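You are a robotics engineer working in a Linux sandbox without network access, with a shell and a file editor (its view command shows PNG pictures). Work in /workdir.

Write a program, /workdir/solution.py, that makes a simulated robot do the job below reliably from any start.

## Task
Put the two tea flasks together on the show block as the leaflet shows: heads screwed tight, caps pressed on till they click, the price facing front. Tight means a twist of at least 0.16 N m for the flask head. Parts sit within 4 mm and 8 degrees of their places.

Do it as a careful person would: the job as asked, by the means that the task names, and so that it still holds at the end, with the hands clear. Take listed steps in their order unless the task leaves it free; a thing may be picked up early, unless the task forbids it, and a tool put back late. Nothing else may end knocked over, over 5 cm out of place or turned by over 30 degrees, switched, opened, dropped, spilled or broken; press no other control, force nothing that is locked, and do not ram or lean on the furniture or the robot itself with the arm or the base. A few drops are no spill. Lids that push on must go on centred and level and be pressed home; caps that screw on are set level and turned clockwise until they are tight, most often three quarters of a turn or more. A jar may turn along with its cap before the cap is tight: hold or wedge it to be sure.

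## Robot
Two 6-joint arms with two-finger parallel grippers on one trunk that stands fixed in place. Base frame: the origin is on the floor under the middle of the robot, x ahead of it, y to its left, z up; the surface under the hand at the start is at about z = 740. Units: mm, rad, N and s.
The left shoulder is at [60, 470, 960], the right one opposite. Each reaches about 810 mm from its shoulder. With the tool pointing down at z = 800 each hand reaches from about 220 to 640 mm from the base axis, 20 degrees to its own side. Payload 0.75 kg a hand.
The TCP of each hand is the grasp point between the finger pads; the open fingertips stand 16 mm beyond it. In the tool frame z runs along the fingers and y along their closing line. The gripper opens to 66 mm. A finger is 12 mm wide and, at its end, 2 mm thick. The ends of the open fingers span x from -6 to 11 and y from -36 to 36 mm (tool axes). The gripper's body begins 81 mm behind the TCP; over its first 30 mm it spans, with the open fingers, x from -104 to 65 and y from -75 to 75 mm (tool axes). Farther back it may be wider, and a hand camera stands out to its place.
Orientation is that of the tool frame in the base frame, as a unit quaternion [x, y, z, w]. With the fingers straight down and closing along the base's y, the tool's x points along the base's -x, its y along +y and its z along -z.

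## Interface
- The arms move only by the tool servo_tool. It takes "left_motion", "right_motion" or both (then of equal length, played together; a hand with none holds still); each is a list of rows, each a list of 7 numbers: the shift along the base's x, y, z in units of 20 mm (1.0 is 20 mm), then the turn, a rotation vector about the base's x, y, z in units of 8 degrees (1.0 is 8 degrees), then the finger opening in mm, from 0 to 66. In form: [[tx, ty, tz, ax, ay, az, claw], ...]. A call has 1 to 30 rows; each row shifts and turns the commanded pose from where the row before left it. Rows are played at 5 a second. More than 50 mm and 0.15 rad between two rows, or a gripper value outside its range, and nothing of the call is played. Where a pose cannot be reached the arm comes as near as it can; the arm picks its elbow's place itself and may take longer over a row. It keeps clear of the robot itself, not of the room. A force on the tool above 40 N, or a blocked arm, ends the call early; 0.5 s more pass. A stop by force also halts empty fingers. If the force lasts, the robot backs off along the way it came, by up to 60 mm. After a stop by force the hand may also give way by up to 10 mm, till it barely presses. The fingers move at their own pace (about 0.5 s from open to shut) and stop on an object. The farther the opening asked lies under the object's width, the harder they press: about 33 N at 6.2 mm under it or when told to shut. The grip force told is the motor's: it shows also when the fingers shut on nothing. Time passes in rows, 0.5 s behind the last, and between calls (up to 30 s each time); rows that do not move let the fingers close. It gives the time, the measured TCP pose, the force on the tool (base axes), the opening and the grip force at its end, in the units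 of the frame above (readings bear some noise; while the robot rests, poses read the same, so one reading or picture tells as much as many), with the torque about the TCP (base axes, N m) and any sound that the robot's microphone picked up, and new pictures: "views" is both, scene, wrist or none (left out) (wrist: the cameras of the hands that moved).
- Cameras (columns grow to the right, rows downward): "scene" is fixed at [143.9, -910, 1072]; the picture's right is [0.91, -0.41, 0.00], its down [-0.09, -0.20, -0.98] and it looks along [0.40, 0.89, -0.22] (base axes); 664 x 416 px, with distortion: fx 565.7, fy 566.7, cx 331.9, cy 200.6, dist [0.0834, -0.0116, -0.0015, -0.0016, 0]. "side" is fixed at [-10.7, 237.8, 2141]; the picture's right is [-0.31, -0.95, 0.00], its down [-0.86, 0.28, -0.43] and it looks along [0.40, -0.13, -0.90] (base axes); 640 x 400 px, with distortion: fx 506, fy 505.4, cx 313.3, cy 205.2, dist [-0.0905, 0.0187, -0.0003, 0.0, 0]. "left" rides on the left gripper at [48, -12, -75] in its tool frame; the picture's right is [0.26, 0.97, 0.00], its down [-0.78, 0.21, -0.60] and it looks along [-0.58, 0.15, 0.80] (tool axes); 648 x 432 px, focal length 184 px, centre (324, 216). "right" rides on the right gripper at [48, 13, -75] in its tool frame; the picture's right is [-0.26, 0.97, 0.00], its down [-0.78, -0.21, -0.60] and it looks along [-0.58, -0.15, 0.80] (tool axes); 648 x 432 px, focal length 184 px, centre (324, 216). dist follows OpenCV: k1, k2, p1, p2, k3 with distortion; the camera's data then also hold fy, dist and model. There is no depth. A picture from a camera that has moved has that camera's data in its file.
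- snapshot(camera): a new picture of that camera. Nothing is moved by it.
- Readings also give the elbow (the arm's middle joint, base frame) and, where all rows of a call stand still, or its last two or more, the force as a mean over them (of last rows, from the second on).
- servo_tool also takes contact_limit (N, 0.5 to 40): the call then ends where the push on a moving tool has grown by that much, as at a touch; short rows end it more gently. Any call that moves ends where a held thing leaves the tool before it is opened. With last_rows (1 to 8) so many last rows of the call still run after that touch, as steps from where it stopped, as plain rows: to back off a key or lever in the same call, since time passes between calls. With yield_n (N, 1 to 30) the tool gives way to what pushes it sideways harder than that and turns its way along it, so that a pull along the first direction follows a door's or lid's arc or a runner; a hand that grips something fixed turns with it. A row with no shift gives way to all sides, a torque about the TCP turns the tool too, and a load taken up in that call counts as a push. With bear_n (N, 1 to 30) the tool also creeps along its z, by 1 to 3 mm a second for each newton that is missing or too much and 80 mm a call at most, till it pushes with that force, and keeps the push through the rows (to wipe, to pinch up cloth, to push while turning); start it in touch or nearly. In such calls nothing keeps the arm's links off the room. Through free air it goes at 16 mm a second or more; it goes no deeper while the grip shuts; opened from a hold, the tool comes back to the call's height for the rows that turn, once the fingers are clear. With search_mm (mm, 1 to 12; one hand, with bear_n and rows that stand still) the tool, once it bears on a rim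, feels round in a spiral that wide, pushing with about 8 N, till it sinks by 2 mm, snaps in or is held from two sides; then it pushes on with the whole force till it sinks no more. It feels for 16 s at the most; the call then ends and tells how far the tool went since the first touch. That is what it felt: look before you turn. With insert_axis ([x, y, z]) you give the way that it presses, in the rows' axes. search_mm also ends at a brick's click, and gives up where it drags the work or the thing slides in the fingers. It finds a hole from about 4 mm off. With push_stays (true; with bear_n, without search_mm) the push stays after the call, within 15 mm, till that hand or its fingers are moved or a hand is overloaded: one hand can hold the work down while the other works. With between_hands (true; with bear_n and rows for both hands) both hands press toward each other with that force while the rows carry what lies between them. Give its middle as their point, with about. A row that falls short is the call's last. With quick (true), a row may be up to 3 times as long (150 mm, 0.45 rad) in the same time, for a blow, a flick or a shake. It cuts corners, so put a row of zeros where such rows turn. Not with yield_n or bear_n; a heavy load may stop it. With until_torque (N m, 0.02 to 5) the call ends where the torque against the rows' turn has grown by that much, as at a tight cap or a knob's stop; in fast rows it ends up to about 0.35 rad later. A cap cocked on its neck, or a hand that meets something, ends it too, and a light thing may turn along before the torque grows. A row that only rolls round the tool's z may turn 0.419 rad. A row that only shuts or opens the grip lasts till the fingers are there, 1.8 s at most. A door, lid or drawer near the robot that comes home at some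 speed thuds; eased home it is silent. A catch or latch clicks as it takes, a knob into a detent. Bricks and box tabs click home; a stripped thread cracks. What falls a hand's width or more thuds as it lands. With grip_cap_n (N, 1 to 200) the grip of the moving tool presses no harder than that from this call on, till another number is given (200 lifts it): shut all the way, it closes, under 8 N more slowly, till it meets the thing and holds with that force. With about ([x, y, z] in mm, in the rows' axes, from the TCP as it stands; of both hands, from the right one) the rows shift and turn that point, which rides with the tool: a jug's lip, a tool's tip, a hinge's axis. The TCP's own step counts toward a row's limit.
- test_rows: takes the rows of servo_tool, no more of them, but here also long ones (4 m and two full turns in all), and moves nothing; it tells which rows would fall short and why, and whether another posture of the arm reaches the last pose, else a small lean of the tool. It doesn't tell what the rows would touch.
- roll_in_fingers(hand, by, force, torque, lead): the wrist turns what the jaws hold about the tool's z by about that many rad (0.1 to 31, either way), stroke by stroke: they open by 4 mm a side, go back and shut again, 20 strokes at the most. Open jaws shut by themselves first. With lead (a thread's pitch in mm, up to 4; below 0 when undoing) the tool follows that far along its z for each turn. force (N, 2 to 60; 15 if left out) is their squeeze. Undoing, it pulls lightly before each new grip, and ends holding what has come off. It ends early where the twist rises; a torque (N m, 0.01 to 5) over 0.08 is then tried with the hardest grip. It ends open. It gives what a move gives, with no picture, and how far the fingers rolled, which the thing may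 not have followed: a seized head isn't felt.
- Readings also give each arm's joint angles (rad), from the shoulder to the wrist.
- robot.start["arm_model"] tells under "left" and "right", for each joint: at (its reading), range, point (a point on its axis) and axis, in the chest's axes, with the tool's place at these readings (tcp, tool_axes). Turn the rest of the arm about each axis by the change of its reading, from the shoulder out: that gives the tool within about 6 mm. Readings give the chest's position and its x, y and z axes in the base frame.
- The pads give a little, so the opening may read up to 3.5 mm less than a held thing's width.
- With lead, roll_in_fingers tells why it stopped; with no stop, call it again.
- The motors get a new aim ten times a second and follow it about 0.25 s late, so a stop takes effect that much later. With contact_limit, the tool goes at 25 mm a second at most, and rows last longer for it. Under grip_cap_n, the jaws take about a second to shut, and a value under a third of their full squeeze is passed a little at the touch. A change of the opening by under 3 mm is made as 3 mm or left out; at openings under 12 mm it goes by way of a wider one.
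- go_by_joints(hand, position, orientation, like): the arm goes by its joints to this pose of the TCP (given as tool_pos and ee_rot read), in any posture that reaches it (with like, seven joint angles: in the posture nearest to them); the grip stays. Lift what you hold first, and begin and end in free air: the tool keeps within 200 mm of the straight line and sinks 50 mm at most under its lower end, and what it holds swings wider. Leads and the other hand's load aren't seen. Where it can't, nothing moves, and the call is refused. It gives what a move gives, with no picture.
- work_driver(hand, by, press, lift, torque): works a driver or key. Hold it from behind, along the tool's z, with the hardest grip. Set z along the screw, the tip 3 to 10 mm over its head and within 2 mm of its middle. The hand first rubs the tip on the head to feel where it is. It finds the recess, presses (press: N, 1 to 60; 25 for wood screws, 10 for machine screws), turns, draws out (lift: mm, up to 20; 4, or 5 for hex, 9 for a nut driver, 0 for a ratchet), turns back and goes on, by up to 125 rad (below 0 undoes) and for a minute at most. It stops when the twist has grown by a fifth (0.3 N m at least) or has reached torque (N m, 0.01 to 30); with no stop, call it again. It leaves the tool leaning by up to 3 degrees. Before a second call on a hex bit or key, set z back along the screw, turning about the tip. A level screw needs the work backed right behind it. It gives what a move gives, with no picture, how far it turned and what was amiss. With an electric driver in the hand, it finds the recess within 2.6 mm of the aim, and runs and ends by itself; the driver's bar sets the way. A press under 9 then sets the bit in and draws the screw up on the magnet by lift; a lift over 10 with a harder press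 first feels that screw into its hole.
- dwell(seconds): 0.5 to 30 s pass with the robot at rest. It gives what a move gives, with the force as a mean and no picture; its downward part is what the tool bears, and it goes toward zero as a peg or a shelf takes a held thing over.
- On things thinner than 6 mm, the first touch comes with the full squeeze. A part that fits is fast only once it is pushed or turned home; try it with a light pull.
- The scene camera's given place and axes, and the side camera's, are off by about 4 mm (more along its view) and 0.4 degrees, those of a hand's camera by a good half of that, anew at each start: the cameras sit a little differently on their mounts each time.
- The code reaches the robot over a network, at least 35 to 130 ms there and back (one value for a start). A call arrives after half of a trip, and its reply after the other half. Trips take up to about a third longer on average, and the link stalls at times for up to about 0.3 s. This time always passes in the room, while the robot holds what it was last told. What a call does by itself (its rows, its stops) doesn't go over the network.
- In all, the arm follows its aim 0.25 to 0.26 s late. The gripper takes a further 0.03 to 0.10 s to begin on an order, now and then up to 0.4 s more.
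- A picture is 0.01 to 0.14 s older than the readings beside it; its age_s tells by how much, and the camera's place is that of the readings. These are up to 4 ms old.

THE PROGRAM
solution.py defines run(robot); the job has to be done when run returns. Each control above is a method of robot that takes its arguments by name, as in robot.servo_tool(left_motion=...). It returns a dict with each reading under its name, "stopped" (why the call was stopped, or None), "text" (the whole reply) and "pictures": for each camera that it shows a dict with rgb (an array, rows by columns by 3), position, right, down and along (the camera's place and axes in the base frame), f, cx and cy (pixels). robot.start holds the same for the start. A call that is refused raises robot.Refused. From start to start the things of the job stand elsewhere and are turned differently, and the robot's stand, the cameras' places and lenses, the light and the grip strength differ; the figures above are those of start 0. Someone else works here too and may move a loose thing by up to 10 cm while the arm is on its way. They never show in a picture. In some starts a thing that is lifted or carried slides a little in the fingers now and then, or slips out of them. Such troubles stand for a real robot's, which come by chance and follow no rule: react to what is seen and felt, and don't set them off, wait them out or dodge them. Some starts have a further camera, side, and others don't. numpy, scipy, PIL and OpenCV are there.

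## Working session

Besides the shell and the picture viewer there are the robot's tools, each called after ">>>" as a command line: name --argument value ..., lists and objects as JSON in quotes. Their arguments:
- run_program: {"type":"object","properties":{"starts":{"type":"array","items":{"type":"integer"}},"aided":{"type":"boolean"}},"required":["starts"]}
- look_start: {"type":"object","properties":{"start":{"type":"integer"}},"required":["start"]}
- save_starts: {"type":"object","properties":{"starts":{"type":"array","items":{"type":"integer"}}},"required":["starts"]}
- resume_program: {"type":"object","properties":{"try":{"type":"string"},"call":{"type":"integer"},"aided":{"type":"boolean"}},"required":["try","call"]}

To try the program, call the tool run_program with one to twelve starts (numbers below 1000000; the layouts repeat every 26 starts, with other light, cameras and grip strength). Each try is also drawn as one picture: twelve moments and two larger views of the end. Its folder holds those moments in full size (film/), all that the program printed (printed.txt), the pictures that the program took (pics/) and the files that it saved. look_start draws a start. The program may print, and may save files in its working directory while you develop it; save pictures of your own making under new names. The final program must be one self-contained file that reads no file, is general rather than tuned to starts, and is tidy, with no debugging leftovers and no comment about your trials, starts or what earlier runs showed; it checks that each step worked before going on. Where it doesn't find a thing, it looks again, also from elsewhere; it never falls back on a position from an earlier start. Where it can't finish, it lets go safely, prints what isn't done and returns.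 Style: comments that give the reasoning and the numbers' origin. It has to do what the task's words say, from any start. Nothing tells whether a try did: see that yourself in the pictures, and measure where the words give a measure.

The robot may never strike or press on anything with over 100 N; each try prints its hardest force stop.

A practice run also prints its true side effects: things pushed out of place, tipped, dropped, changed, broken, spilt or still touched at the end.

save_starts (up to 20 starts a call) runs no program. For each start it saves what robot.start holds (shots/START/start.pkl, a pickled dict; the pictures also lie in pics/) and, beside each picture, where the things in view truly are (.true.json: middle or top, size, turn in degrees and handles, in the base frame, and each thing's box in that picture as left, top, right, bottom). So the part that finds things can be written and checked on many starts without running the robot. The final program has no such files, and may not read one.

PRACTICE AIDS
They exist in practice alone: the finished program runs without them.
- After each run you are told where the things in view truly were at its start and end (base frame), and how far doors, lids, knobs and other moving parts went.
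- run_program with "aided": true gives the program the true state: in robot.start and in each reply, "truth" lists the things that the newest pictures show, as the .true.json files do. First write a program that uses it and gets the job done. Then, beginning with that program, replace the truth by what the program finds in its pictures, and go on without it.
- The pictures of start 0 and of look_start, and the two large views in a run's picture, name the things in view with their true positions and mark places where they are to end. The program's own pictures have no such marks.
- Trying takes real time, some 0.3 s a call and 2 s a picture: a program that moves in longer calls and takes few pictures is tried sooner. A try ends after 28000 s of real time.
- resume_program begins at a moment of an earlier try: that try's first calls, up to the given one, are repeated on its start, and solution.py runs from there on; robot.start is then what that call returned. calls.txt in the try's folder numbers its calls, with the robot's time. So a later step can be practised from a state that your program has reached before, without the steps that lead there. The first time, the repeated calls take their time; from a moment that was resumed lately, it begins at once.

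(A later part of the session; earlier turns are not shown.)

View /workdir/tmp/m.png

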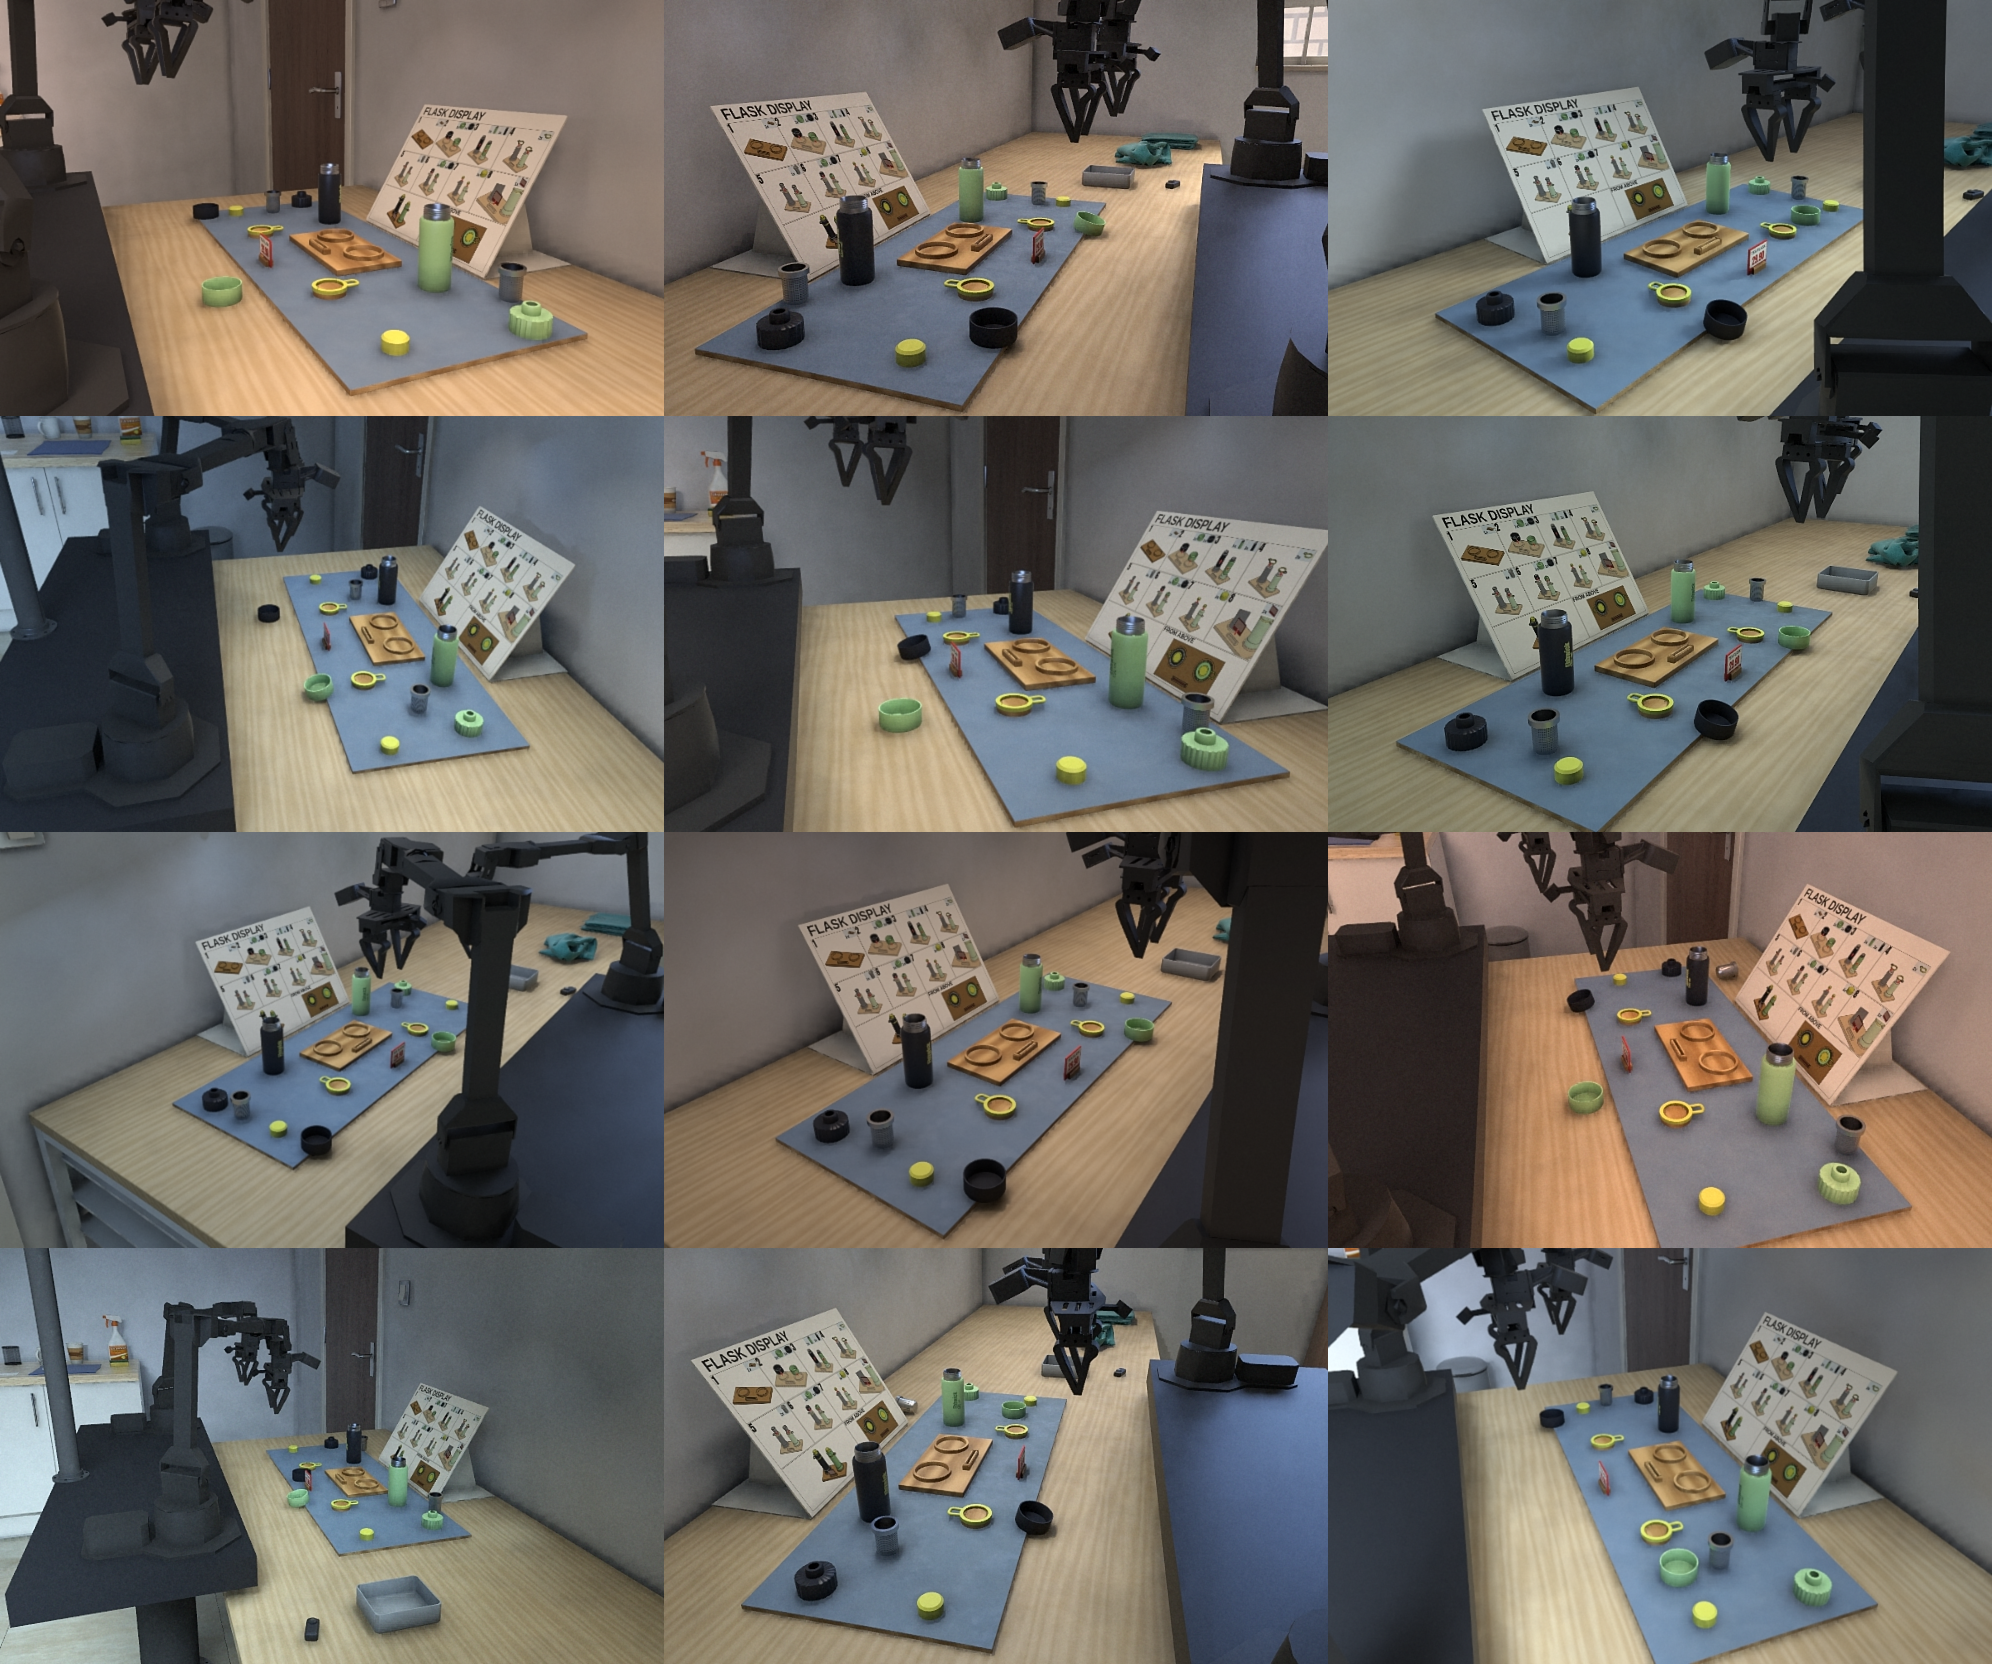

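```bash
cd /workdir; python3 - <<'E'
import json,glob,pickle
allth={}
for s in range(26):
    th={}
    cams=[]
    for f in sorted(glob.glob(f'shots/{s}/pics/*.true.json')):
        cams.append(f.split('_')[1].split('.')[0])
        for t in json.load(open(f))['things']:
            th[(t['name'],tuple(t['centre']))]=t
    d=pickle.load(open(f'shots/{s}/start.pkl','rb'))
    P=d['pictures']
    print('== ',s,cams, P['scene']['position'], P.get('side',{}).get('position'), d['left_tool_pos'], d['right_tool_pos'], d['chest position'], len(th))
    for k,t in th.items():
        allth.setdefault((t['name'],t['centre'][1]>0 if t['name']!='price sign' else 0),[]).append((s,t))
for k,v in sorted(allth.items()):
    print(k)
    for s,t in v:
        print('  ',s,[int(x) for x in t['centre']],[int(x) for x in t['size']],t['yaw'],t['tilt'],t['foot_top_z'],{a:b for a,b in t.items() if a not in('name','centre','size','yaw','tilt','foot_top_z','box')} or '')
E
```

```text
==  0 ['left', 'right', 'scene', 'side'] [ 143.9 -910.  1072. ] [ -10.7  237.8 2141. ] [264.8, 118.8, 1066.2] [275.1, -92.8, 1081.5] [0.0, -0.1, 960.1] 13
==  1 ['left', 'right', 'scene', 'side'] [ 180.   835.2 1086. ] [ 272.   275.1 1792.5] [342.4, 89.8, 993.7] [325.9, -138.4, 1006.2] [0.1, -0.1, 960.0] 15
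==  2 ['left', 'right', 'scene', 'side'] [ -15.4  794.9 1173.3] [ 488.4   63.1 1878.4] [334.9, 115.9, 1003.2] [308.6, -172.8, 1058.0] [-0.1, -0.1, 960.1] 15
==  3 ['left', 'right', 'scene', 'side'] [  176.5 -1209.2  1453.2] [ 283.2 -391.  1797.5] [380.3, 172.8, 981.0] [308.3, -175.0, 1073.5] [0.1, 0.1, 960.1] 15
==  4 ['left', 'right', 'scene', 'side'] [ 210.8 -948.9 1091.6] [ 284.8   -6.7 1856.7] [276.3, 89.9, 1072.2] [312.7, -167.2, 1058.8] [0.1, 0.1, 960.1] 15
==  5 ['left', 'right', 'scene', 'side'] [  64.6  765.9 1161.2] [ 276.6 -364.7 1813.7] [283.2, 64.4, 1060.6] [322.0, -148.2, 1061.0] [-0.0, 0.2, 960.1] 15
==  6 ['left', 'right', 'scene', 'side'] [-160.2 1074.4 1434.4] [ 276.1  366.4 1799.9] [349.9, 229.7, 1068.6] [334.9, -113.0, 1014.2] [0.1, -0.1, 959.9] 15
==  7 ['left', 'right', 'scene', 'side'] [  55.5  737.5 1286.7] [ 214.2 -345.  1786.5] [276.6, 87.7, 1073.8] [377.4, -180.6, 1006.0] [-0.1, -0.0, 959.8] 15
==  8 ['left', 'right', 'scene', 'side'] [ 270.7 -874.3 1300.8] [  36.5  -66.9 2137.6] [320.7, 150.6, 1057.0] [370.5, -194.4, 1037.6] [-0.0, 0.0, 960.1] 15
==  9 ['left', 'right', 'scene', 'side'] [   16.  -1593.4  1345.2] [ 235.5  118.2 1823.5] [277.9, 82.7, 1061.4] [316.9, -158.1, 1027.5] [0.0, -0.1, 960.0] 15
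==  10 ['left', 'right', 'scene', 'side'] [ 277.2  805.1 1239. ] [ 306.8   17.8 1842.2] [323.5, 144.6, 1018.8] [378.4, -177.6, 997.6] [-0.1, 0.0, 960.0] 15
==  11 ['left', 'right', 'scene', 'side'] [ 226.8 -783.8 1311.9] [  49.5   36.6 2167.9] [401.6, 248.4, 1029.7] [283.5, -59.5, 1049.2] [0.0, 0.0, 959.9] 15
==  12 ['left', 'right', 'scene', 'side'] [   16.2 -1157.5  1392. ] [ 100.6   31.6 2165.7] [326.9, 136.8, 997.0] [346.4, -234.4, 1019.3] [-0.0, 0.2, 960.1] 15
==  13 ['left', 'right', 'scene', 'side'] [  78.  -960.9 1178.4] [ 275.6 -262.8 1886.2] [398.7, 125.4, 959.8] [386.3, -277.3, 987.3] [-0.0, -0.2, 960.0] 15
==  14 ['left', 'right', 'scene', 'side'] [   26.2 -1100.6  1334.1] [ 253.4  213.8 1856.6] [356.3, 219.5, 1008.6] [340.0, -98.6, 1024.8] [-0.0, 0.0, 959.9] 15
==  15 ['left', 'right', 'scene', 'side'] [ 103.9 -878.9 1132.4] [ 272.6  -62.7 1855.3] [327.8, 135.3, 1001.9] [272.8, -98.9, 1081.3] [0.2, -0.0, 959.9] 15
==  16 ['left', 'right', 'scene', 'side'] [ 285.2  874.1 1124.1] [ 289.3 -102.6 1859. ] [333.2, 119.5, 1007.7] [394.4, -217.0, 998.1] [-0.1, 0.1, 959.9] 15
==  17 ['left', 'right', 'scene', 'side'] [ 300.4 -910.  1199.2] [ 514.3  -53.1 1921.7] [317.0, 158.4, 1028.0] [338.9, -102.3, 1008.8] [0.1, 0.1, 959.9] 15
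==  18 ['left', 'right', 'scene', 'side'] [ 250.2 -986.6 1136.2] [ 211.6  104.2 1855.3] [282.6, 67.7, 1067.3] [405.3, -252.1, 1044.3] [0.0, 0.2, 960.1] 15
==  19 ['left', 'right', 'scene', 'side'] [-141.2 1088.7 1325.4] [ 306.8  -45.3 1849.1] [318.0, 155.9, 1025.4] [341.5, -94.4, 1033.6] [0.2, 0.1, 960.1] 15
==  20 ['left', 'right', 'scene', 'side'] [  97.3 -896.2 1136.9] [  64.5 -235.9 2151.1] [333.6, 119.8, 1036.7] [308.2, -174.3, 1086.2] [-0.2, -0.1, 960.0] 15
==  21 ['left', 'right', 'scene', 'side'] [  31.5  824.2 1173.6] [  -3.1 -243.3 2177.9] [375.1, 184.6, 1017.3] [376.0, -181.9, 995.6] [-0.2, 0.1, 960.2] 15
==  22 ['left', 'right', 'scene', 'side'] [ 208.2  896.  1160.8] [ 162.8  157.  2169. ] [398.6, 271.9, 995.4] [345.2, -76.0, 1034.3] [-0.0, -0.0, 959.9] 15
==  23 ['left', 'right', 'scene', 'side'] [  72.2  794.8 1143.5] [ 266.  -150.7 1853.8] [278.9, 80.7, 1066.5] [319.7, -152.1, 1052.8] [-0.2, 0.1, 960.2] 15
==  24 ['left', 'right', 'scene', 'side'] [ 105.7  812.4 1295.7] [ 147.  -192.6 1815. ] [387.9, 261.9, 1065.6] [279.3, -77.8, 1053.0] [-0.1, -0.0, 960.1] 15
==  25 ['left', 'right', 'scene', 'side'] [ 102.2  852.  1153.7] [ 250.4  304.9 1782.3] [321.8, 148.4, 1043.6] [334.5, -116.3, 1053.8] [-0.1, 0.0, 959.9] 15
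('blue kit board', False)
   1 [553, -50, 750] [860, 340, 20] -90.0 0 [740.0, 760.0] 
   2 [553, 0, 750] [860, 340, 20] -90.0 0 [740.0, 760.0] 
   3 [553, -50, 750] [860, 340, 20] -90.0 0 [740.0, 760.0] 
   4 [553, -50, 750] [860, 340, 20] -90.0 0 [740.0, 760.0] 
   5 [553, -50, 750] [860, 340, 20] -90.0 0 [740.0, 760.0] 
   7 [553, -50, 750] [860, 340, 20] -90.0 0 [740.0, 760.0] 
   8 [553, -50, 750] [860, 340, 20] -90.0 0 [740.0, 760.0] 
   9 [553, -50, 750] [860, 340, 20] -90.0 0 [740.0, 760.0] 
   10 [553, -50, 750] [860, 340, 20] -90.0 0 [740.0, 760.0] 
   12 [553, -50, 750] [860, 340, 20] -90.0 0 [740.0, 760.0] 
   13 [553, -50, 750] [860, 340, 20] -90.0 0 [740.0, 760.0] 
   15 [603, -50, 750] [860, 340, 20] -90.0 0 [740.0, 760.0] 
   16 [553, -50, 750] [860, 340, 20] -90.0 0 [740.0, 760.0] 
   18 [553, -50, 750] [860, 340, 20] -90.0 0 [740.0, 760.0] 
   19 [553, 0, 750] [860, 340, 20] -90.0 0 [740.0, 760.0] 
   20 [603, -50, 750] [860, 340, 20] -90.0 0 [740.0, 760.0] 
   21 [553, 0, 750] [860, 340, 20] -90.0 0 [740.0, 760.0] 
   23 [553, -50, 750] [860, 340, 20] -90.0 0 [740.0, 760.0] 
('blue kit board', True)
   6 [553, 50, 750] [860, 340, 20] -90.0 0 [740.0, 760.0] 
   11 [553, 50, 750] [860, 340, 20] -90.0 0 [740.0, 760.0] 
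   14 [553, 50, 750] [860, 340, 20] -90.0 0 [740.0, 760.0] 
   17 [553, 50, 750] [860, 340, 20] -90.0 0 [740.0, 760.0] 
   22 [553, 50, 750] [860, 340, 20] -90.0 0 [740.0, 760.0] 
   24 [553, 50, 750] [860, 340, 20] -90.0 0 [740.0, 760.0] 
   25 [553, 50, 750] [860, 340, 20] -90.0 0 [740.0, 760.0] 
('carry ring', False)
   0 [484, -175, 759] [76, 54, 7] 0.0 0 [756.0, 762.0] 
   1 [484, -225, 759] [76, 54, 7] 0.0 0 [756.0, 762.0] 
   2 [484, -175, 759] [76, 54, 7] 0.0 0 [756.0, 762.0] 
   3 [484, -225, 759] [76, 54, 7] 0.0 0 [756.0, 762.0] 
   4 [484, -225, 759] [76, 54, 7] 0.0 0 [756.0, 762.0] 
   5 [484, -225, 759] [76, 54, 7] 0.0 0 [756.0, 762.0] 
   6 [484, -125, 759] [76, 54, 7] 0.0 0 [756.0, 762.0] 
   7 [484, -225, 759] [76, 54, 7] 0.0 0 [756.0, 762.0] 
   8 [484, -225, 759] [76, 54, 7] 0.0 0 [756.0, 762.0] 
   9 [484, -225, 759] [76, 54, 7] 0.0 0 [756.0, 762.0] 
   10 [484, -225, 759] [76, 54, 7] 0.0 0 [756.0, 762.0] 
   11 [484, -125, 759] [76, 54, 7] 0.0 0 [756.0, 762.0] 
   12 [484, -225, 759] [76, 54, 7] 0.0 0 [756.0, 762.0] 
   13 [484, -225, 759] [76, 54, 7] 0.0 0 [756.0, 762.0] 
   14 [484, -125, 759] [76, 54, 7] 0.0 0 [756.0, 762.0] 
   15 [534, -225, 759] [76, 54, 7] 0.0 0 [756.0, 762.0] 
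   16 [484, -225, 759] [76, 54, 7] 0.0 0 [756.0, 762.0] 
   17 [484, -125, 759] [76, 54, 7] 0.0 0 [756.0, 762.0] 
   18 [484, -225, 759] [76, 54, 7] 0.0 0 [756.0, 762.0] 
   19 [484, -175, 759] [76, 54, 7] 0.0 0 [756.0, 762.0] 
   20 [534, -225, 759] [76, 54, 7] 0.0 0 [756.0, 762.0] 
   21 [484, -175, 759] [76, 54, 7] 0.0 0 [756.0, 762.0] 
   22 [484, -125, 759] [76, 54, 7] 0.0 0 [756.0, 762.0] 
   23 [484, -225, 759] [76, 54, 7] 0.0 0 [756.0, 762.0] 
   24 [484, -125, 759] [76, 54, 7] 0.0 0 [756.0, 762.0] 
   25 [484, -125, 759] [76, 54, 7] 0.0 0 [756.0, 762.0] 
('carry ring', True)
   0 [484, 175, 759] [76, 54, 7] 0.0 0 [756.0, 762.0] 
   1 [484, 125, 759] [76, 54, 7] 0.0 0 [756.0, 762.0] 
   2 [484, 175, 759] [76, 54, 7] 0.0 0 [756.0, 762.0] 
   3 [484, 125, 759] [76, 54, 7] 0.0 0 [756.0, 762.0] 
   4 [484, 125, 759] [76, 54, 7] 0.0 0 [756.0, 762.0] 
   5 [484, 125, 759] [76, 54, 7] 0.0 0 [756.0, 762.0] 
   6 [484, 225, 759] [76, 54, 7] 0.0 0 [756.0, 762.0] 
   7 [484, 125, 759] [76, 54, 7] 0.0 0 [756.0, 762.0] 
   8 [484, 125, 759] [76, 54, 7] 0.0 0 [756.0, 762.0] 
   9 [484, 125, 759] [76, 54, 7] 0.0 0 [756.0, 762.0] 
   10 [484, 125, 759] [76, 54, 7] 0.0 0 [756.0, 762.0] 
   11 [484, 225, 759] [76, 54, 7] 0.0 0 [756.0, 762.0] 
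   12 [484, 125, 759] [76, 54, 7] 0.0 0 [756.0, 762.0] 
   13 [484, 125, 759] [76, 54, 7] 0.0 0 [756.0, 762.0] 
   14 [484, 225, 759] [76, 54, 7] 0.0 0 [756.0, 762.0] 
   15 [534, 125, 759] [76, 54, 7] 0.0 0 [756.0, 762.0] 
   16 [484, 125, 759] [76, 54, 7] 0.0 0 [756.0, 762.0] 
   17 [484, 225, 759] [76, 54, 7] 0.0 0 [756.0, 762.0] 
   18 [484, 125, 759] [76, 54, 7] 0.0 0 [756.0, 762.0] 
   19 [484, 175, 759] [76, 54, 7] 0.0 0 [756.0, 762.0] 
   20 [534, 125, 759] [76, 54, 7] 0.0 0 [756.0, 762.0] 
   21 [484, 175, 759] [76, 54, 7] 0.0 0 [756.0, 762.0] 
   22 [484, 225, 759] [76, 54, 7] 0.0 0 [756.0, 762.0] 
   23 [484, 125, 759] [76, 54, 7] 0.0 0 [756.0, 762.0] 
   24 [484, 225, 759] [76, 54, 7] 0.0 0 [756.0, 762.0] 
   25 [484, 225, 759] [76, 54, 7] 0.0 0 [756.0, 762.0] 
('flask boot', False)
   0 [323, -112, 753] [59, 59, 26] 39.0 0 [740.0, 766.0] 
   1 [379, -249, 760] [59, 59, 26] -120.0 16 [737.0, 784.0] 
   2 [473, -275, 761] [59, 59, 26] -90.0 0 [748.0, 774.0] 
   3 [372, -234, 759] [59, 59, 26] -124.0 13 [737.0, 781.0] 
   4 [310, -205, 753] [59, 59, 26] 177.0 0 [740.0, 766.0] 
   5 [391, -246, 761] [59, 59, 26] 51.0 0 [748.0, 774.0] 
   6 [384, -97, 761] [59, 59, 26] -61.0 0 [748.0, 774.0] 
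   7 [385, -270, 761] [59, 59, 26] -169.0 0 [748.0, 774.0] 
   8 [337, -138, 753] [59, 59, 26] -124.0 0 [740.0, 766.0] 
   9 [373, -147, 759] [59, 59, 26] 93.0 13 [739.0, 779.0] 
   10 [501, -338, 761] [59, 59, 26] -52.0 0 [748.0, 774.0] 
   11 [473, -225, 761] [59, 59, 26] -90.0 0 [748.0, 774.0] 
   12 [441, -142, 761] [59, 59, 26] 18.0 0 [748.0, 774.0] 
   13 [499, -322, 761] [59, 59, 26] -176.0 0 [748.0, 774.0] 
   14 [389, -112, 761] [59, 59, 26] -44.0 0 [748.0, 774.0] 
   15 [412, -293, 758] [59, 59, 26] 178.0 10 [740.0, 776.0] 
   16 [302, -120, 753] [59, 59, 26] 152.0 0 [740.0, 766.0] 
   17 [385, -365, 761] [59, 59, 26] 153.0 0 [748.0, 774.0] 
   18 [307, -142, 753] [59, 59, 26] 73.0 0 [740.0, 766.0] 
   19 [418, -96, 761] [59, 59, 26] -11.0 0 [748.0, 774.0] 
   20 [445, -469, 761] [59, 59, 26] 89.0 0 [748.0, 774.0] 
   21 [386, -218, 761] [59, 59, 26] 152.0 0 [748.0, 774.0] 
   22 [379, -138, 760] [59, 59, 26] 175.0 16 [739.0, 781.0] 
   23 [509, -326, 761] [59, 59, 26] 125.0 0 [748.0, 774.0] 
   24 [473, -225, 761] [59, 59, 26] -90.0 0 [748.0, 774.0] 
   25 [374, -183, 759] [59, 59, 26] 148.0 13 [737.0, 781.0] 
('flask boot', True)
   0 [404, 378, 761] [59, 59, 26] -73.0 0 [748.0, 774.0] 
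   1 [403, 238, 761] [59, 59, 26] 90.0 0 [748.0, 774.0] 
   2 [368, 189, 758] [59, 59, 26] 103.0 11 [739.0, 778.0] 
   3 [311, 135, 753] [59, 59, 26] -42.0 0 [740.0, 766.0] 
   4 [379, 77, 760] [59, 59, 26] 5.0 16 [739.0, 781.0] 
   5 [375, 119, 759] [59, 59, 26] -120.0 14 [737.0, 782.0] 
   6 [388, 407, 761] [59, 59, 26] 137.0 0 [748.0, 774.0] 
   7 [389, 284, 761] [59, 59, 26] -166.0 0 [748.0, 774.0] 
   8 [379, 222, 760] [59, 59, 26] -158.0 16 [737.0, 784.0] 
   9 [430, 35, 761] [59, 59, 26] 122.0 0 [748.0, 774.0] 
   10 [376, 113, 760] [59, 59, 26] 159.0 14 [738.0, 782.0] 
   11 [386, 377, 761] [59, 59, 26] 77.0 0 [748.0, 774.0] 
   12 [407, 43, 761] [59, 59, 26] 134.0 0 [748.0, 774.0] 
   13 [384, 105, 761] [59, 59, 26] -1.0 0 [748.0, 774.0] 
   14 [385, 361, 761] [59, 59, 26] 179.0 0 [748.0, 774.0] 
   15 [444, 360, 761] [59, 59, 26] 4.0 0 [748.0, 774.0] 
   16 [367, 103, 758] [59, 59, 26] -112.0 11 [738.0, 778.0] 
   17 [377, 197, 760] [59, 59, 26] -55.0 15 [737.0, 783.0] 
   18 [413, 237, 761] [59, 59, 26] -1.0 0 [748.0, 774.0] 
   19 [369, 202, 758] [59, 59, 26] -36.0 12 [737.0, 779.0] 
   20 [442, 81, 761] [59, 59, 26] 101.0 0 [748.0, 774.0] 
   21 [390, 398, 761] [59, 59, 26] -1.0 0 [748.0, 774.0] 
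   22 [375, 334, 759] [59, 59, 26] -61.0 14 [737.0, 782.0] 
   23 [377, 193, 760] [59, 59, 26] 128.0 15 [737.0, 783.0] 
   24 [422, 326, 761] [59, 59, 26] -120.0 0 [748.0, 774.0] 
   25 [386, 299, 761] [59, 59, 26] -85.0 0 [748.0, 774.0] 
('flask head', False)
   0 [659, -396, 766] [52, 52, 37] 137.0 0 [748.0, 785.0] 
   1 [643, -430, 766] [52, 52, 37] -90.0 0 [748.0, 785.0] 
   2 [655, -395, 766] [52, 52, 37] 178.0 0 [748.0, 785.0] 
   3 [630, -413, 766] [52, 52, 37] -169.0 0 [748.0, 785.0] 
   4 [643, -430, 766] [52, 52, 37] -90.0 0 [748.0, 785.0] 
   5 [662, -438, 766] [52, 52, 37] -177.0 0 [748.0, 785.0] 
   6 [643, -330, 766] [52, 52, 37] -90.0 0 [748.0, 785.0] 
   7 [663, -400, 766] [52, 52, 37] 92.0 0 [748.0, 785.0] 
   8 [643, -430, 766] [52, 52, 37] -90.0 0 [748.0, 785.0] 
   9 [655, -404, 766] [52, 52, 37] 93.0 0 [748.0, 785.0] 
   10 [643, -430, 766] [52, 52, 37] -90.0 0 [748.0, 785.0] 
   11 [643, -330, 766] [52, 52, 37] -90.0 0 [748.0, 785.0] 
   12 [625, -396, 766] [52, 52, 37] -44.0 0 [748.0, 785.0] 
   13 [643, -430, 766] [52, 52, 37] -90.0 0 [748.0, 785.0] 
   14 [643, -330, 766] [52, 52, 37] -90.0 0 [748.0, 785.0] 
   15 [693, -430, 766] [52, 52, 37] -90.0 0 [748.0, 785.0] 
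   16 [649, -397, 766] [52, 52, 37] 40.0 0 [748.0, 785.0] 
   17 [643, -330, 766] [52, 52, 37] -90.0 0 [748.0, 785.0] 
   18 [643, -430, 766] [52, 52, 37] -90.0 0 [748.0, 785.0] 
   19 [628, -345, 766] [52, 52, 37] -20.0 0 [748.0, 785.0] 
   20 [676, -446, 766] [52, 52, 37] -111.0 0 [748.0, 785.0] 
   21 [643, -380, 766] [52, 52, 37] -90.0 0 [748.0, 785.0] 
   22 [634, -340, 766] [52, 52, 37] -33.0 0 [748.0, 785.0] 
   23 [631, -396, 766] [52, 52, 37] 95.0 0 [748.0, 785.0] 
   24 [643, -330, 766] [52, 52, 37] -90.0 0 [748.0, 785.0] 
   25 [643, -330, 766] [52, 52, 37] -90.0 0 [748.0, 785.0] 
('flask head', True)
   0 [649, 393, 766] [52, 52, 37] -23.0 0 [748.0, 785.0] 
   1 [643, 330, 766] [52, 52, 37] -90.0 0 [748.0, 785.0] 
   2 [643, 380, 766] [52, 52, 37] -90.0 0 [748.0, 785.0] 
   3 [643, 330, 766] [52, 52, 37] -90.0 0 [748.0, 785.0] 
   4 [643, 330, 766] [52, 52, 37] -90.0 0 [748.0, 785.0] 
   5 [643, 330, 766] [52, 52, 37] -90.0 0 [748.0, 785.0] 
   6 [643, 430, 766] [52, 52, 37] -90.0 0 [748.0, 785.0] 
   7 [659, 322, 766] [52, 52, 37] 45.0 0 [748.0, 785.0] 
   8 [635, 346, 766] [52, 52, 37] 92.0 0 [748.0, 785.0] 
   9 [625, 349, 766] [52, 52, 37] -56.0 0 [748.0, 785.0] 
   10 [643, 330, 766] [52, 52, 37] -90.0 0 [748.0, 785.0] 
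   11 [643, 430, 766] [52, 52, 37] -90.0 0 [748.0, 785.0] 
   12 [643, 330, 766] [52, 52, 37] -90.0 0 [748.0, 785.0] 
   13 [636, 315, 766] [52, 52, 37] -173.0 0 [748.0, 785.0] 
   14 [658, 408, 766] [52, 52, 37] -46.0 0 [748.0, 785.0] 
   15 [693, 330, 766] [52, 52, 37] -90.0 0 [748.0, 785.0] 
   16 [643, 330, 766] [52, 52, 37] -90.0 0 [748.0, 785.0] 
   17 [649, 379, 766] [52, 52, 37] -128.0 0 [748.0, 785.0] 
   18 [643, 330, 766] [52, 52, 37] -90.0 0 [748.0, 785.0] 
   19 [661, 374, 766] [52, 52, 37] -146.0 0 [748.0, 785.0] 
   20 [685, 366, 766] [52, 52, 37] 22.0 0 [748.0, 785.0] 
   21 [643, 380, 766] [52, 52, 37] -90.0 0 [748.0, 785.0] 
   22 [660, 418, 766] [52, 52, 37] -95.0 0 [748.0, 785.0] 
   23 [643, 330, 766] [52, 52, 37] -90.0 0 [748.0, 785.0] 
   24 [643, 430, 766] [52, 52, 37] -90.0 0 [748.0, 785.0] 
   25 [631, 397, 766] [52, 52, 37] 69.0 0 [748.0, 785.0] 
('price sign', 0)
   0 [428, 0, 772] [58, 3, 48] -90.0 0 [748.0, 796.0] 
   1 [428, -50, 772] [58, 3, 48] -90.0 0 [748.0, 796.0] 
   2 [428, 0, 772] [58, 3, 48] -90.0 0 [748.0, 796.0] 
   3 [428, -50, 772] [58, 3, 48] -90.0 0 [748.0, 796.0] 
   4 [428, -50, 772] [58, 3, 48] -90.0 0 [748.0, 796.0] 
   5 [428, -50, 772] [58, 3, 48] -90.0 0 [748.0, 796.0] 
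   6 [428, 50, 772] [58, 3, 48] -90.0 0 [748.0, 796.0] 
   7 [428, -50, 772] [58, 3, 48] -90.0 0 [748.0, 796.0] 
   8 [428, -50, 772] [58, 3, 48] -90.0 0 [748.0, 796.0] 
   9 [428, -50, 772] [58, 3, 48] -90.0 0 [748.0, 796.0] 
   10 [428, -50, 772] [58, 3, 48] -90.0 0 [748.0, 796.0] 
   11 [428, 50, 772] [58, 3, 48] -90.0 0 [748.0, 796.0] 
   12 [428, -50, 772] [58, 3, 48] -90.0 0 [748.0, 796.0] 
   13 [428, -50, 772] [58, 3, 48] -90.0 0 [748.0, 796.0] 
   14 [428, 50, 772] [58, 3, 48] -90.0 0 [748.0, 796.0] 
   15 [478, -50, 772] [58, 3, 48] -90.0 0 [748.0, 796.0] 
   16 [428, -50, 772] [58, 3, 48] -90.0 0 [748.0, 796.0] 
   17 [428, 50, 772] [58, 3, 48] -90.0 0 [748.0, 796.0] 
   18 [428, -50, 772] [58, 3, 48] -90.0 0 [748.0, 796.0] 
   19 [428, 0, 772] [58, 3, 48] -90.0 0 [748.0, 796.0] 
   20 [478, -50, 772] [58, 3, 48] -90.0 0 [748.0, 796.0] 
   21 [428, 0, 772] [58, 3, 48] -90.0 0 [748.0, 796.0] 
   22 [428, 50, 772] [58, 3, 48] -90.0 0 [748.0, 796.0] 
   23 [428, -50, 772] [58, 3, 48] -90.0 0 [748.0, 796.0] 
   24 [428, 50, 772] [58, 3, 48] -90.0 0 [748.0, 796.0] 
   25 [428, 50, 772] [58, 3, 48] -90.0 0 [748.0, 796.0] 
('show block', False)
   1 [576, -50, 760] [230, 125, 24] -90.0 0 [748.0, 772.0] 
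   2 [576, 0, 760] [230, 125, 24] -90.0 0 [748.0, 772.0] 
   3 [575, -50, 760] [230, 125, 24] -90.0 0 [748.0, 772.0] 
   4 [576, -50, 760] [230, 125, 24] -90.0 0 [748.0, 772.0] 
   5 [575, -50, 760] [230, 125, 24] -90.0 0 [748.0, 772.0] 
   7 [576, -50, 760] [230, 125, 24] -90.0 0 [748.0, 772.0] 
   8 [576, -50, 760] [230, 125, 24] -90.0 0 [748.0, 772.0] 
   9 [576, -50, 760] [230, 125, 24] -90.0 0 [748.0, 772.0] 
   10 [576, -50, 760] [230, 125, 24] -90.0 0 [748.0, 772.0] 
   12 [575, -50, 760] [230, 125, 24] -90.0 0 [748.0, 772.0] 
   13 [576, -50, 760] [230, 125, 24] -90.0 0 [748.0, 772.0] 
   15 [625, -50, 760] [230, 125, 24] -90.0 0 [748.0, 772.0] 
   16 [576, -50, 760] [230, 125, 24] -90.0 0 [748.0, 772.0] 
   18 [576, -50, 760] [230, 125, 24] -90.0 0 [748.0, 772.0] 
   19 [575, 0, 760] [230, 125, 24] -90.0 0 [748.0, 772.0] 
   20 [626, -50, 760] [230, 125, 24] -90.0 0 [748.0, 772.0] 
   21 [575, 0, 760] [230, 125, 24] -90.0 0 [748.0, 772.0] 
   23 [575, -50, 760] [230, 125, 24] -90.0 0 [748.0, 772.0] 
('show block', True)
   6 [576, 50, 760] [230, 125, 24] -90.0 0 [748.0, 772.0] 
   11 [575, 50, 760] [230, 125, 24] -90.0 0 [748.0, 772.0] 
   14 [576, 50, 760] [230, 125, 24] -90.0 0 [748.0, 772.0] 
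   17 [575, 50, 760] [230, 125, 24] -90.0 0 [748.0, 772.0] 
   22 [576, 50, 760] [230, 125, 24] -90.0 0 [748.0, 772.0] 
   24 [575, 50, 760] [230, 125, 24] -90.0 0 [748.0, 772.0] 
   25 [576, 50, 760] [230, 125, 24] -90.0 0 [748.0, 772.0] 
('spout cap', False)
   0 [473, -370, 757] [34, 34, 18] -90.0 0 [748.0, 766.0] 
   1 [473, -420, 757] [34, 34, 18] -90.0 0 [748.0, 766.0] 
   2 [463, -380, 757] [34, 34, 18] -122.0 0 [748.0, 766.0] 
   3 [464, -438, 757] [34, 34, 18] 38.0 0 [748.0, 766.0] 
   4 [473, -420, 757] [34, 34, 18] -90.0 0 [748.0, 766.0] 
   5 [478, -431, 757] [34, 34, 18] -146.0 0 [748.0, 766.0] 
   6 [473, -320, 757] [34, 34, 18] -90.0 0 [748.0, 766.0] 
   7 [473, -420, 757] [34, 34, 18] -90.0 0 [748.0, 766.0] 
   8 [466, -411, 757] [34, 34, 18] -18.0 0 [748.0, 766.0] 
   9 [473, -420, 757] [34, 34, 18] -90.0 0 [748.0, 766.0] 
   10 [473, -420, 757] [34, 34, 18] -90.0 0 [748.0, 766.0] 
   11 [473, -320, 757] [34, 34, 18] -90.0 0 [748.0, 766.0] 
   12 [473, -420, 757] [34, 34, 18] -90.0 0 [748.0, 766.0] 
   13 [486, -414, 757] [34, 34, 18] -118.0 0 [748.0, 766.0] 
   14 [473, -320, 757] [34, 34, 18] -90.0 0 [748.0, 766.0] 
   15 [529, -438, 757] [34, 34, 18] 54.0 0 [748.0, 766.0] 
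   16 [473, -420, 757] [34, 34, 18] -90.0 0 [748.0, 766.0] 
   17 [473, -320, 757] [34, 34, 18] -90.0 0 [748.0, 766.0] 
   18 [473, -420, 757] [34, 34, 18] -90.0 0 [748.0, 766.0] 
   19 [473, -322, 757] [34, 34, 18] 54.0 0 [748.0, 766.0] 
   20 [523, -420, 757] [34, 34, 18] -90.0 0 [748.0, 766.0] 
   21 [487, -383, 757] [34, 34, 18] -179.0 0 [748.0, 766.0] 
   22 [473, -320, 757] [34, 34, 18] -90.0 0 [748.0, 766.0] 
   23 [473, -420, 757] [34, 34, 18] -90.0 0 [748.0, 766.0] 
   24 [473, -320, 757] [34, 34, 18] -90.0 0 [748.0, 766.0] 
   25 [473, -320, 757] [34, 34, 18] -90.0 0 [748.0, 766.0] 
('spout cap', True)
   0 [473, 370, 757] [34, 34, 18] -90.0 0 [748.0, 766.0] 
   1 [473, 320, 757] [34, 34, 18] -90.0 0 [748.0, 766.0] 
   2 [473, 370, 757] [34, 34, 18] -90.0 0 [748.0, 766.0] 
   3 [473, 320, 757] [34, 34, 18] -90.0 0 [748.0, 766.0] 
   4 [463, 302, 757] [34, 34, 18] -80.0 0 [748.0, 766.0] 
   5 [473, 320, 757] [34, 34, 18] -90.0 0 [748.0, 766.0] 
   6 [473, 420, 757] [34, 34, 18] -90.0 0 [748.0, 766.0] 
   7 [473, 320, 757] [34, 34, 18] -90.0 0 [748.0, 766.0] 
   8 [492, 324, 757] [34, 34, 18] 38.0 0 [748.0, 766.0] 
   9 [476, 336, 757] [34, 34, 18] 106.0 0 [748.0, 766.0] 
   10 [476, 337, 757] [34, 34, 18] 71.0 0 [748.0, 766.0] 
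   11 [473, 420, 757] [34, 34, 18] -90.0 0 [748.0, 766.0] 
   12 [473, 320, 757] [34, 34, 18] -90.0 0 [748.0, 766.0] 
   13 [473, 320, 757] [34, 34, 18] -90.0 0 [748.0, 766.0] 
   14 [473, 420, 757] [34, 34, 18] -90.0 0 [748.0, 766.0] 
   15 [523, 320, 757] [34, 34, 18] -90.0 0 [748.0, 766.0] 
   16 [466, 340, 757] [34, 34, 18] -38.0 0 [748.0, 766.0] 
   17 [458, 405, 757] [34, 34, 18] -14.0 0 [748.0, 766.0] 
   18 [473, 320, 757] [34, 34, 18] -90.0 0 [748.0, 766.0] 
   19 [473, 370, 757] [34, 34, 18] -90.0 0 [748.0, 766.0] 
   20 [538, 350, 757] [34, 34, 18] 144.0 0 [748.0, 766.0] 
   21 [473, 370, 757] [34, 34, 18] -90.0 0 [748.0, 766.0] 
   22 [473, 420, 757] [34, 34, 18] -90.0 0 [748.0, 766.0] 
   23 [464, 330, 757] [34, 34, 18] 75.0 0 [748.0, 766.0] 
   24 [473, 420, 757] [34, 34, 18] -90.0 0 [748.0, 766.0] 
   25 [473, 420, 757] [34, 34, 18] -90.0 0 [748.0, 766.0] 
('tea flask', False)
   0 [634, -217, 813] [52, 52, 130] 39.0 0 [748.0, 878.0] 
   1 [628, -233, 813] [52, 52, 130] -37.0 0 [748.0, 878.0] 
   2 [654, -210, 813] [52, 52, 130] 64.0 0 [748.0, 878.0] 
   3 [643, -250, 813] [52, 52, 130] -90.0 0 [748.0, 878.0] 
   4 [643, -250, 813] [52, 52, 130] -90.0 0 [748.0, 878.0] 
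   5 [643, -250, 813] [52, 52, 130] -90.0 0 [748.0, 878.0] 
   6 [663, -135, 813] [52, 52, 130] -120.0 0 [748.0, 878.0] 
   7 [643, -250, 813] [52, 52, 130] -90.0 0 [748.0, 878.0] 
   8 [627, -263, 813] [52, 52, 130] 175.0 0 [748.0, 878.0] 
   9 [631, -243, 813] [52, 52, 130] 101.0 0 [748.0, 878.0] 
   10 [631, -255, 813] [52, 52, 130] -145.0 0 [748.0, 878.0] 
   11 [643, -150, 813] [52, 52, 130] -90.0 0 [748.0, 878.0] 
   12 [643, -250, 813] [52, 52, 130] -90.0 0 [748.0, 878.0] 
   13 [661, -247, 813] [52, 52, 130] -113.0 0 [748.0, 878.0] 
   14 [643, -150, 813] [52, 52, 130] -90.0 0 [748.0, 878.0] 
   15 [693, -250, 813] [52, 52, 130] -90.0 0 [748.0, 878.0] 
   16 [643, -250, 813] [52, 52, 130] -90.0 0 [748.0, 878.0] 
   17 [643, -150, 813] [52, 52, 130] -90.0 0 [748.0, 878.0] 
   18 [660, -245, 813] [52, 52, 130] -168.0 0 [748.0, 878.0] 
   19 [643, -200, 813] [52, 52, 130] -90.0 0 [748.0, 878.0] 
   20 [693, -250, 813] [52, 52, 130] -90.0 0 [748.0, 878.0] 
   21 [643, -200, 813] [52, 52, 130] -90.0 0 [748.0, 878.0] 
   22 [633, -150, 813] [52, 52, 130] 82.0 0 [748.0, 878.0] 
   23 [643, -250, 813] [52, 52, 130] -90.0 0 [748.0, 878.0] 
   24 [643, -150, 813] [52, 52, 130] -90.0 0 [748.0, 878.0] 
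   25 [648, -135, 813] [52, 52, 130] -162.0 0 [748.0, 878.0] 
('tea flask', True)
   0 [648, 217, 813] [52, 52, 130] 51.0 0 [748.0, 878.0] 
   1 [663, 138, 813] [52, 52, 130] 148.0 0 [748.0, 878.0] 
   2 [651, 192, 813] [52, 52, 130] 77.0 0 [748.0, 878.0] 
   3 [643, 150, 813] [52, 52, 130] -90.0 0 [748.0, 878.0] 
   4 [624, 158, 813] [52, 52, 130] -81.0 0 [748.0, 878.0] 
   5 [643, 150, 813] [52, 52, 130] -90.0 0 [748.0, 878.0] 
   6 [643, 250, 813] [52, 52, 130] -90.0 0 [748.0, 878.0] 
   7 [646, 134, 813] [52, 52, 130] -78.0 0 [748.0, 878.0] 
   8 [644, 169, 813] [52, 52, 130] -76.0 0 [748.0, 878.0] 
   9 [643, 150, 813] [52, 52, 130] -90.0 0 [748.0, 878.0] 
   10 [643, 150, 813] [52, 52, 130] -90.0 0 [748.0, 878.0] 
   11 [643, 250, 813] [52, 52, 130] -90.0 0 [748.0, 878.0] 
   12 [643, 150, 813] [52, 52, 130] -90.0 0 [748.0, 878.0] 
   13 [643, 150, 813] [52, 52, 130] -90.0 0 [748.0, 878.0] 
   14 [654, 269, 813] [52, 52, 130] 8.0 0 [748.0, 878.0] 
   15 [693, 150, 813] [52, 52, 130] -90.0 0 [748.0, 878.0] 
   16 [643, 150, 813] [52, 52, 130] -90.0 0 [748.0, 878.0] 
   17 [643, 250, 813] [52, 52, 130] -90.0 0 [748.0, 878.0] 
   18 [660, 159, 813] [52, 52, 130] -122.0 0 [748.0, 878.0] 
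   19 [643, 200, 813] [52, 52, 130] -90.0 0 [748.0, 878.0] 
   20 [683, 166, 813] [52, 52, 130] -49.0 0 [748.0, 878.0] 
   21 [643, 200, 813] [52, 52, 130] -90.0 0 [748.0, 878.0] 
   22 [643, 250, 813] [52, 52, 130] -90.0 0 [748.0, 878.0] 
   23 [643, 150, 813] [52, 52, 130] -90.0 0 [748.0, 878.0] 
   24 [643, 250, 813] [52, 52, 130] -90.0 0 [748.0, 878.0] 
   25 [651, 263, 813] [52, 52, 130] -116.0 0 [748.0, 878.0] 
('tea strainer', False)
   0 [709, -303, 773] [40, 40, 50] -123.0 0 [748.0, 798.0] 
   1 [531, -413, 773] [40, 40, 50] -101.0 0 [748.0, 798.0] 
   2 [557, -410, 773] [40, 40, 50] -98.0 0 [748.0, 798.0] 
   3 [558, -337, 773] [40, 40, 50] 130.0 0 [748.0, 798.0] 
   4 [678, -367, 773] [40, 40, 50] -13.0 0 [748.0, 798.0] 
   5 [565, -472, 773] [40, 40, 50] 119.0 0 [748.0, 798.0] 
   6 [605, -232, 773] [40, 40, 50] -29.0 0 [748.0, 798.0] 
   7 [558, -338, 773] [40, 40, 50] -148.0 0 [748.0, 798.0] 
   8 [699, -363, 773] [40, 40, 50] 115.0 0 [748.0, 798.0] 
   9 [702, -328, 773] [40, 40, 50] 65.0 0 [748.0, 798.0] 
   10 [775, -310, 758] [40, 40, 50] -90.0 85 [728.0, 789.0] 
   11 [543, -226, 773] [40, 40, 50] -146.0 0 [748.0, 798.0] 
   12 [714, -376, 773] [40, 40, 50] 149.0 0 [748.0, 798.0] 
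   13 [719, -471, 773] [40, 40, 50] -121.0 0 [748.0, 798.0] 
   14 [612, -220, 773] [40, 40, 50] -125.0 0 [748.0, 798.0] 
   15 [599, -307, 773] [40, 40, 50] 94.0 0 [748.0, 798.0] 
   16 [551, -381, 773] [40, 40, 50] 90.0 0 [748.0, 798.0] 
   17 [717, -365, 773] [40, 40, 50] 39.0 0 [748.0, 798.0] 
   18 [714, -452, 773] [40, 40, 50] 167.0 0 [748.0, 798.0] 
   19 [530, -253, 773] [40, 40, 50] 101.0 0 [748.0, 798.0] 
   20 [583, -416, 773] [40, 40, 50] 75.0 0 [748.0, 798.0] 
   21 [535, -483, 758] [40, 40, 50] -174.0 85 [728.0, 789.0] 
   22 [717, -256, 773] [40, 40, 50] -70.0 0 [748.0, 798.0] 
   23 [532, -427, 773] [40, 40, 50] -116.0 0 [748.0, 798.0] 
   24 [578, -427, 758] [40, 40, 50] -17.0 85 [731.0, 785.0] 
   25 [530, -314, 773] [40, 40, 50] -77.0 0 [748.0, 798.0] 
('tea strainer', True)
   0 [561, 357, 773] [40, 40, 50] 26.0 0 [748.0, 798.0] 
   1 [700, 233, 773] [40, 40, 50] 120.0 0 [748.0, 798.0] 
   2 [548, 352, 773] [40, 40, 50] -124.0 0 [748.0, 798.0] 
   3 [563, 189, 773] [40, 40, 50] -156.0 0 [748.0, 798.0] 
   4 [528, 321, 773] [40, 40, 50] 61.0 0 [748.0, 798.0] 
   5 [539, 290, 773] [40, 40, 50] -4.0 0 [748.0, 798.0] 
   6 [570, 424, 773] [40, 40, 50] -156.0 0 [748.0, 798.0] 
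   7 [575, 295, 773] [40, 40, 50] -61.0 0 [748.0, 798.0] 
   8 [771, 298, 758] [40, 40, 50] 95.0 84 [728.0, 789.0] 
   9 [720, 272, 773] [40, 40, 50] -32.0 0 [748.0, 798.0] 
   10 [583, 234, 773] [40, 40, 50] 24.0 0 [748.0, 798.0] 
   11 [541, 443, 773] [40, 40, 50] -17.0 0 [748.0, 798.0] 
   12 [535, 336, 773] [40, 40, 50] -173.0 0 [748.0, 798.0] 
   13 [669, 242, 773] [40, 40, 50] 73.0 0 [748.0, 798.0] 
   14 [523, 475, 773] [40, 40, 50] 0.0 0 [748.0, 798.0] 
   15 [626, 322, 773] [40, 40, 50] 117.0 0 [748.0, 798.0] 
   16 [709, 229, 773] [40, 40, 50] 74.0 0 [748.0, 798.0] 
   17 [571, 464, 773] [40, 40, 50] 80.0 0 [748.0, 798.0] 
   18 [715, 312, 773] [40, 40, 50] -159.0 0 [748.0, 798.0] 
   19 [574, 233, 773] [40, 40, 50] 148.0 0 [748.0, 798.0] 
   20 [607, 218, 773] [40, 40, 50] -173.0 0 [748.0, 798.0] 
   21 [603, 312, 773] [40, 40, 50] 55.0 0 [748.0, 798.0] 
   22 [778, 350, 758] [40, 40, 50] -84.0 85 [728.0, 789.0] 
   23 [722, 327, 773] [40, 40, 50] 172.0 0 [748.0, 798.0] 
   24 [543, 292, 773] [40, 40, 50] 78.0 0 [748.0, 798.0] 
   25 [771, 358, 758] [40, 40, 50] 80.0 84 [728.0, 789.0] 
```

```bash
cd /workdir; python3 - <<'E'
from PIL import Image
a=Image.open('shots/1/pics/000_scene.png').crop((30,80,290,280)).resize((1040,800),Image.LANCZOS)
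b=Image.open('shots/4/pics/000_scene.png').crop((404,90,664,320)).resize((904,800),Image.LANCZOS)
m=Image.new('RGB',(1944,800)); m.paste(a,(0,0)); m.paste(b,(1040,0)); m.save('tmp/m.png')
E
```

```text
(no output)
```

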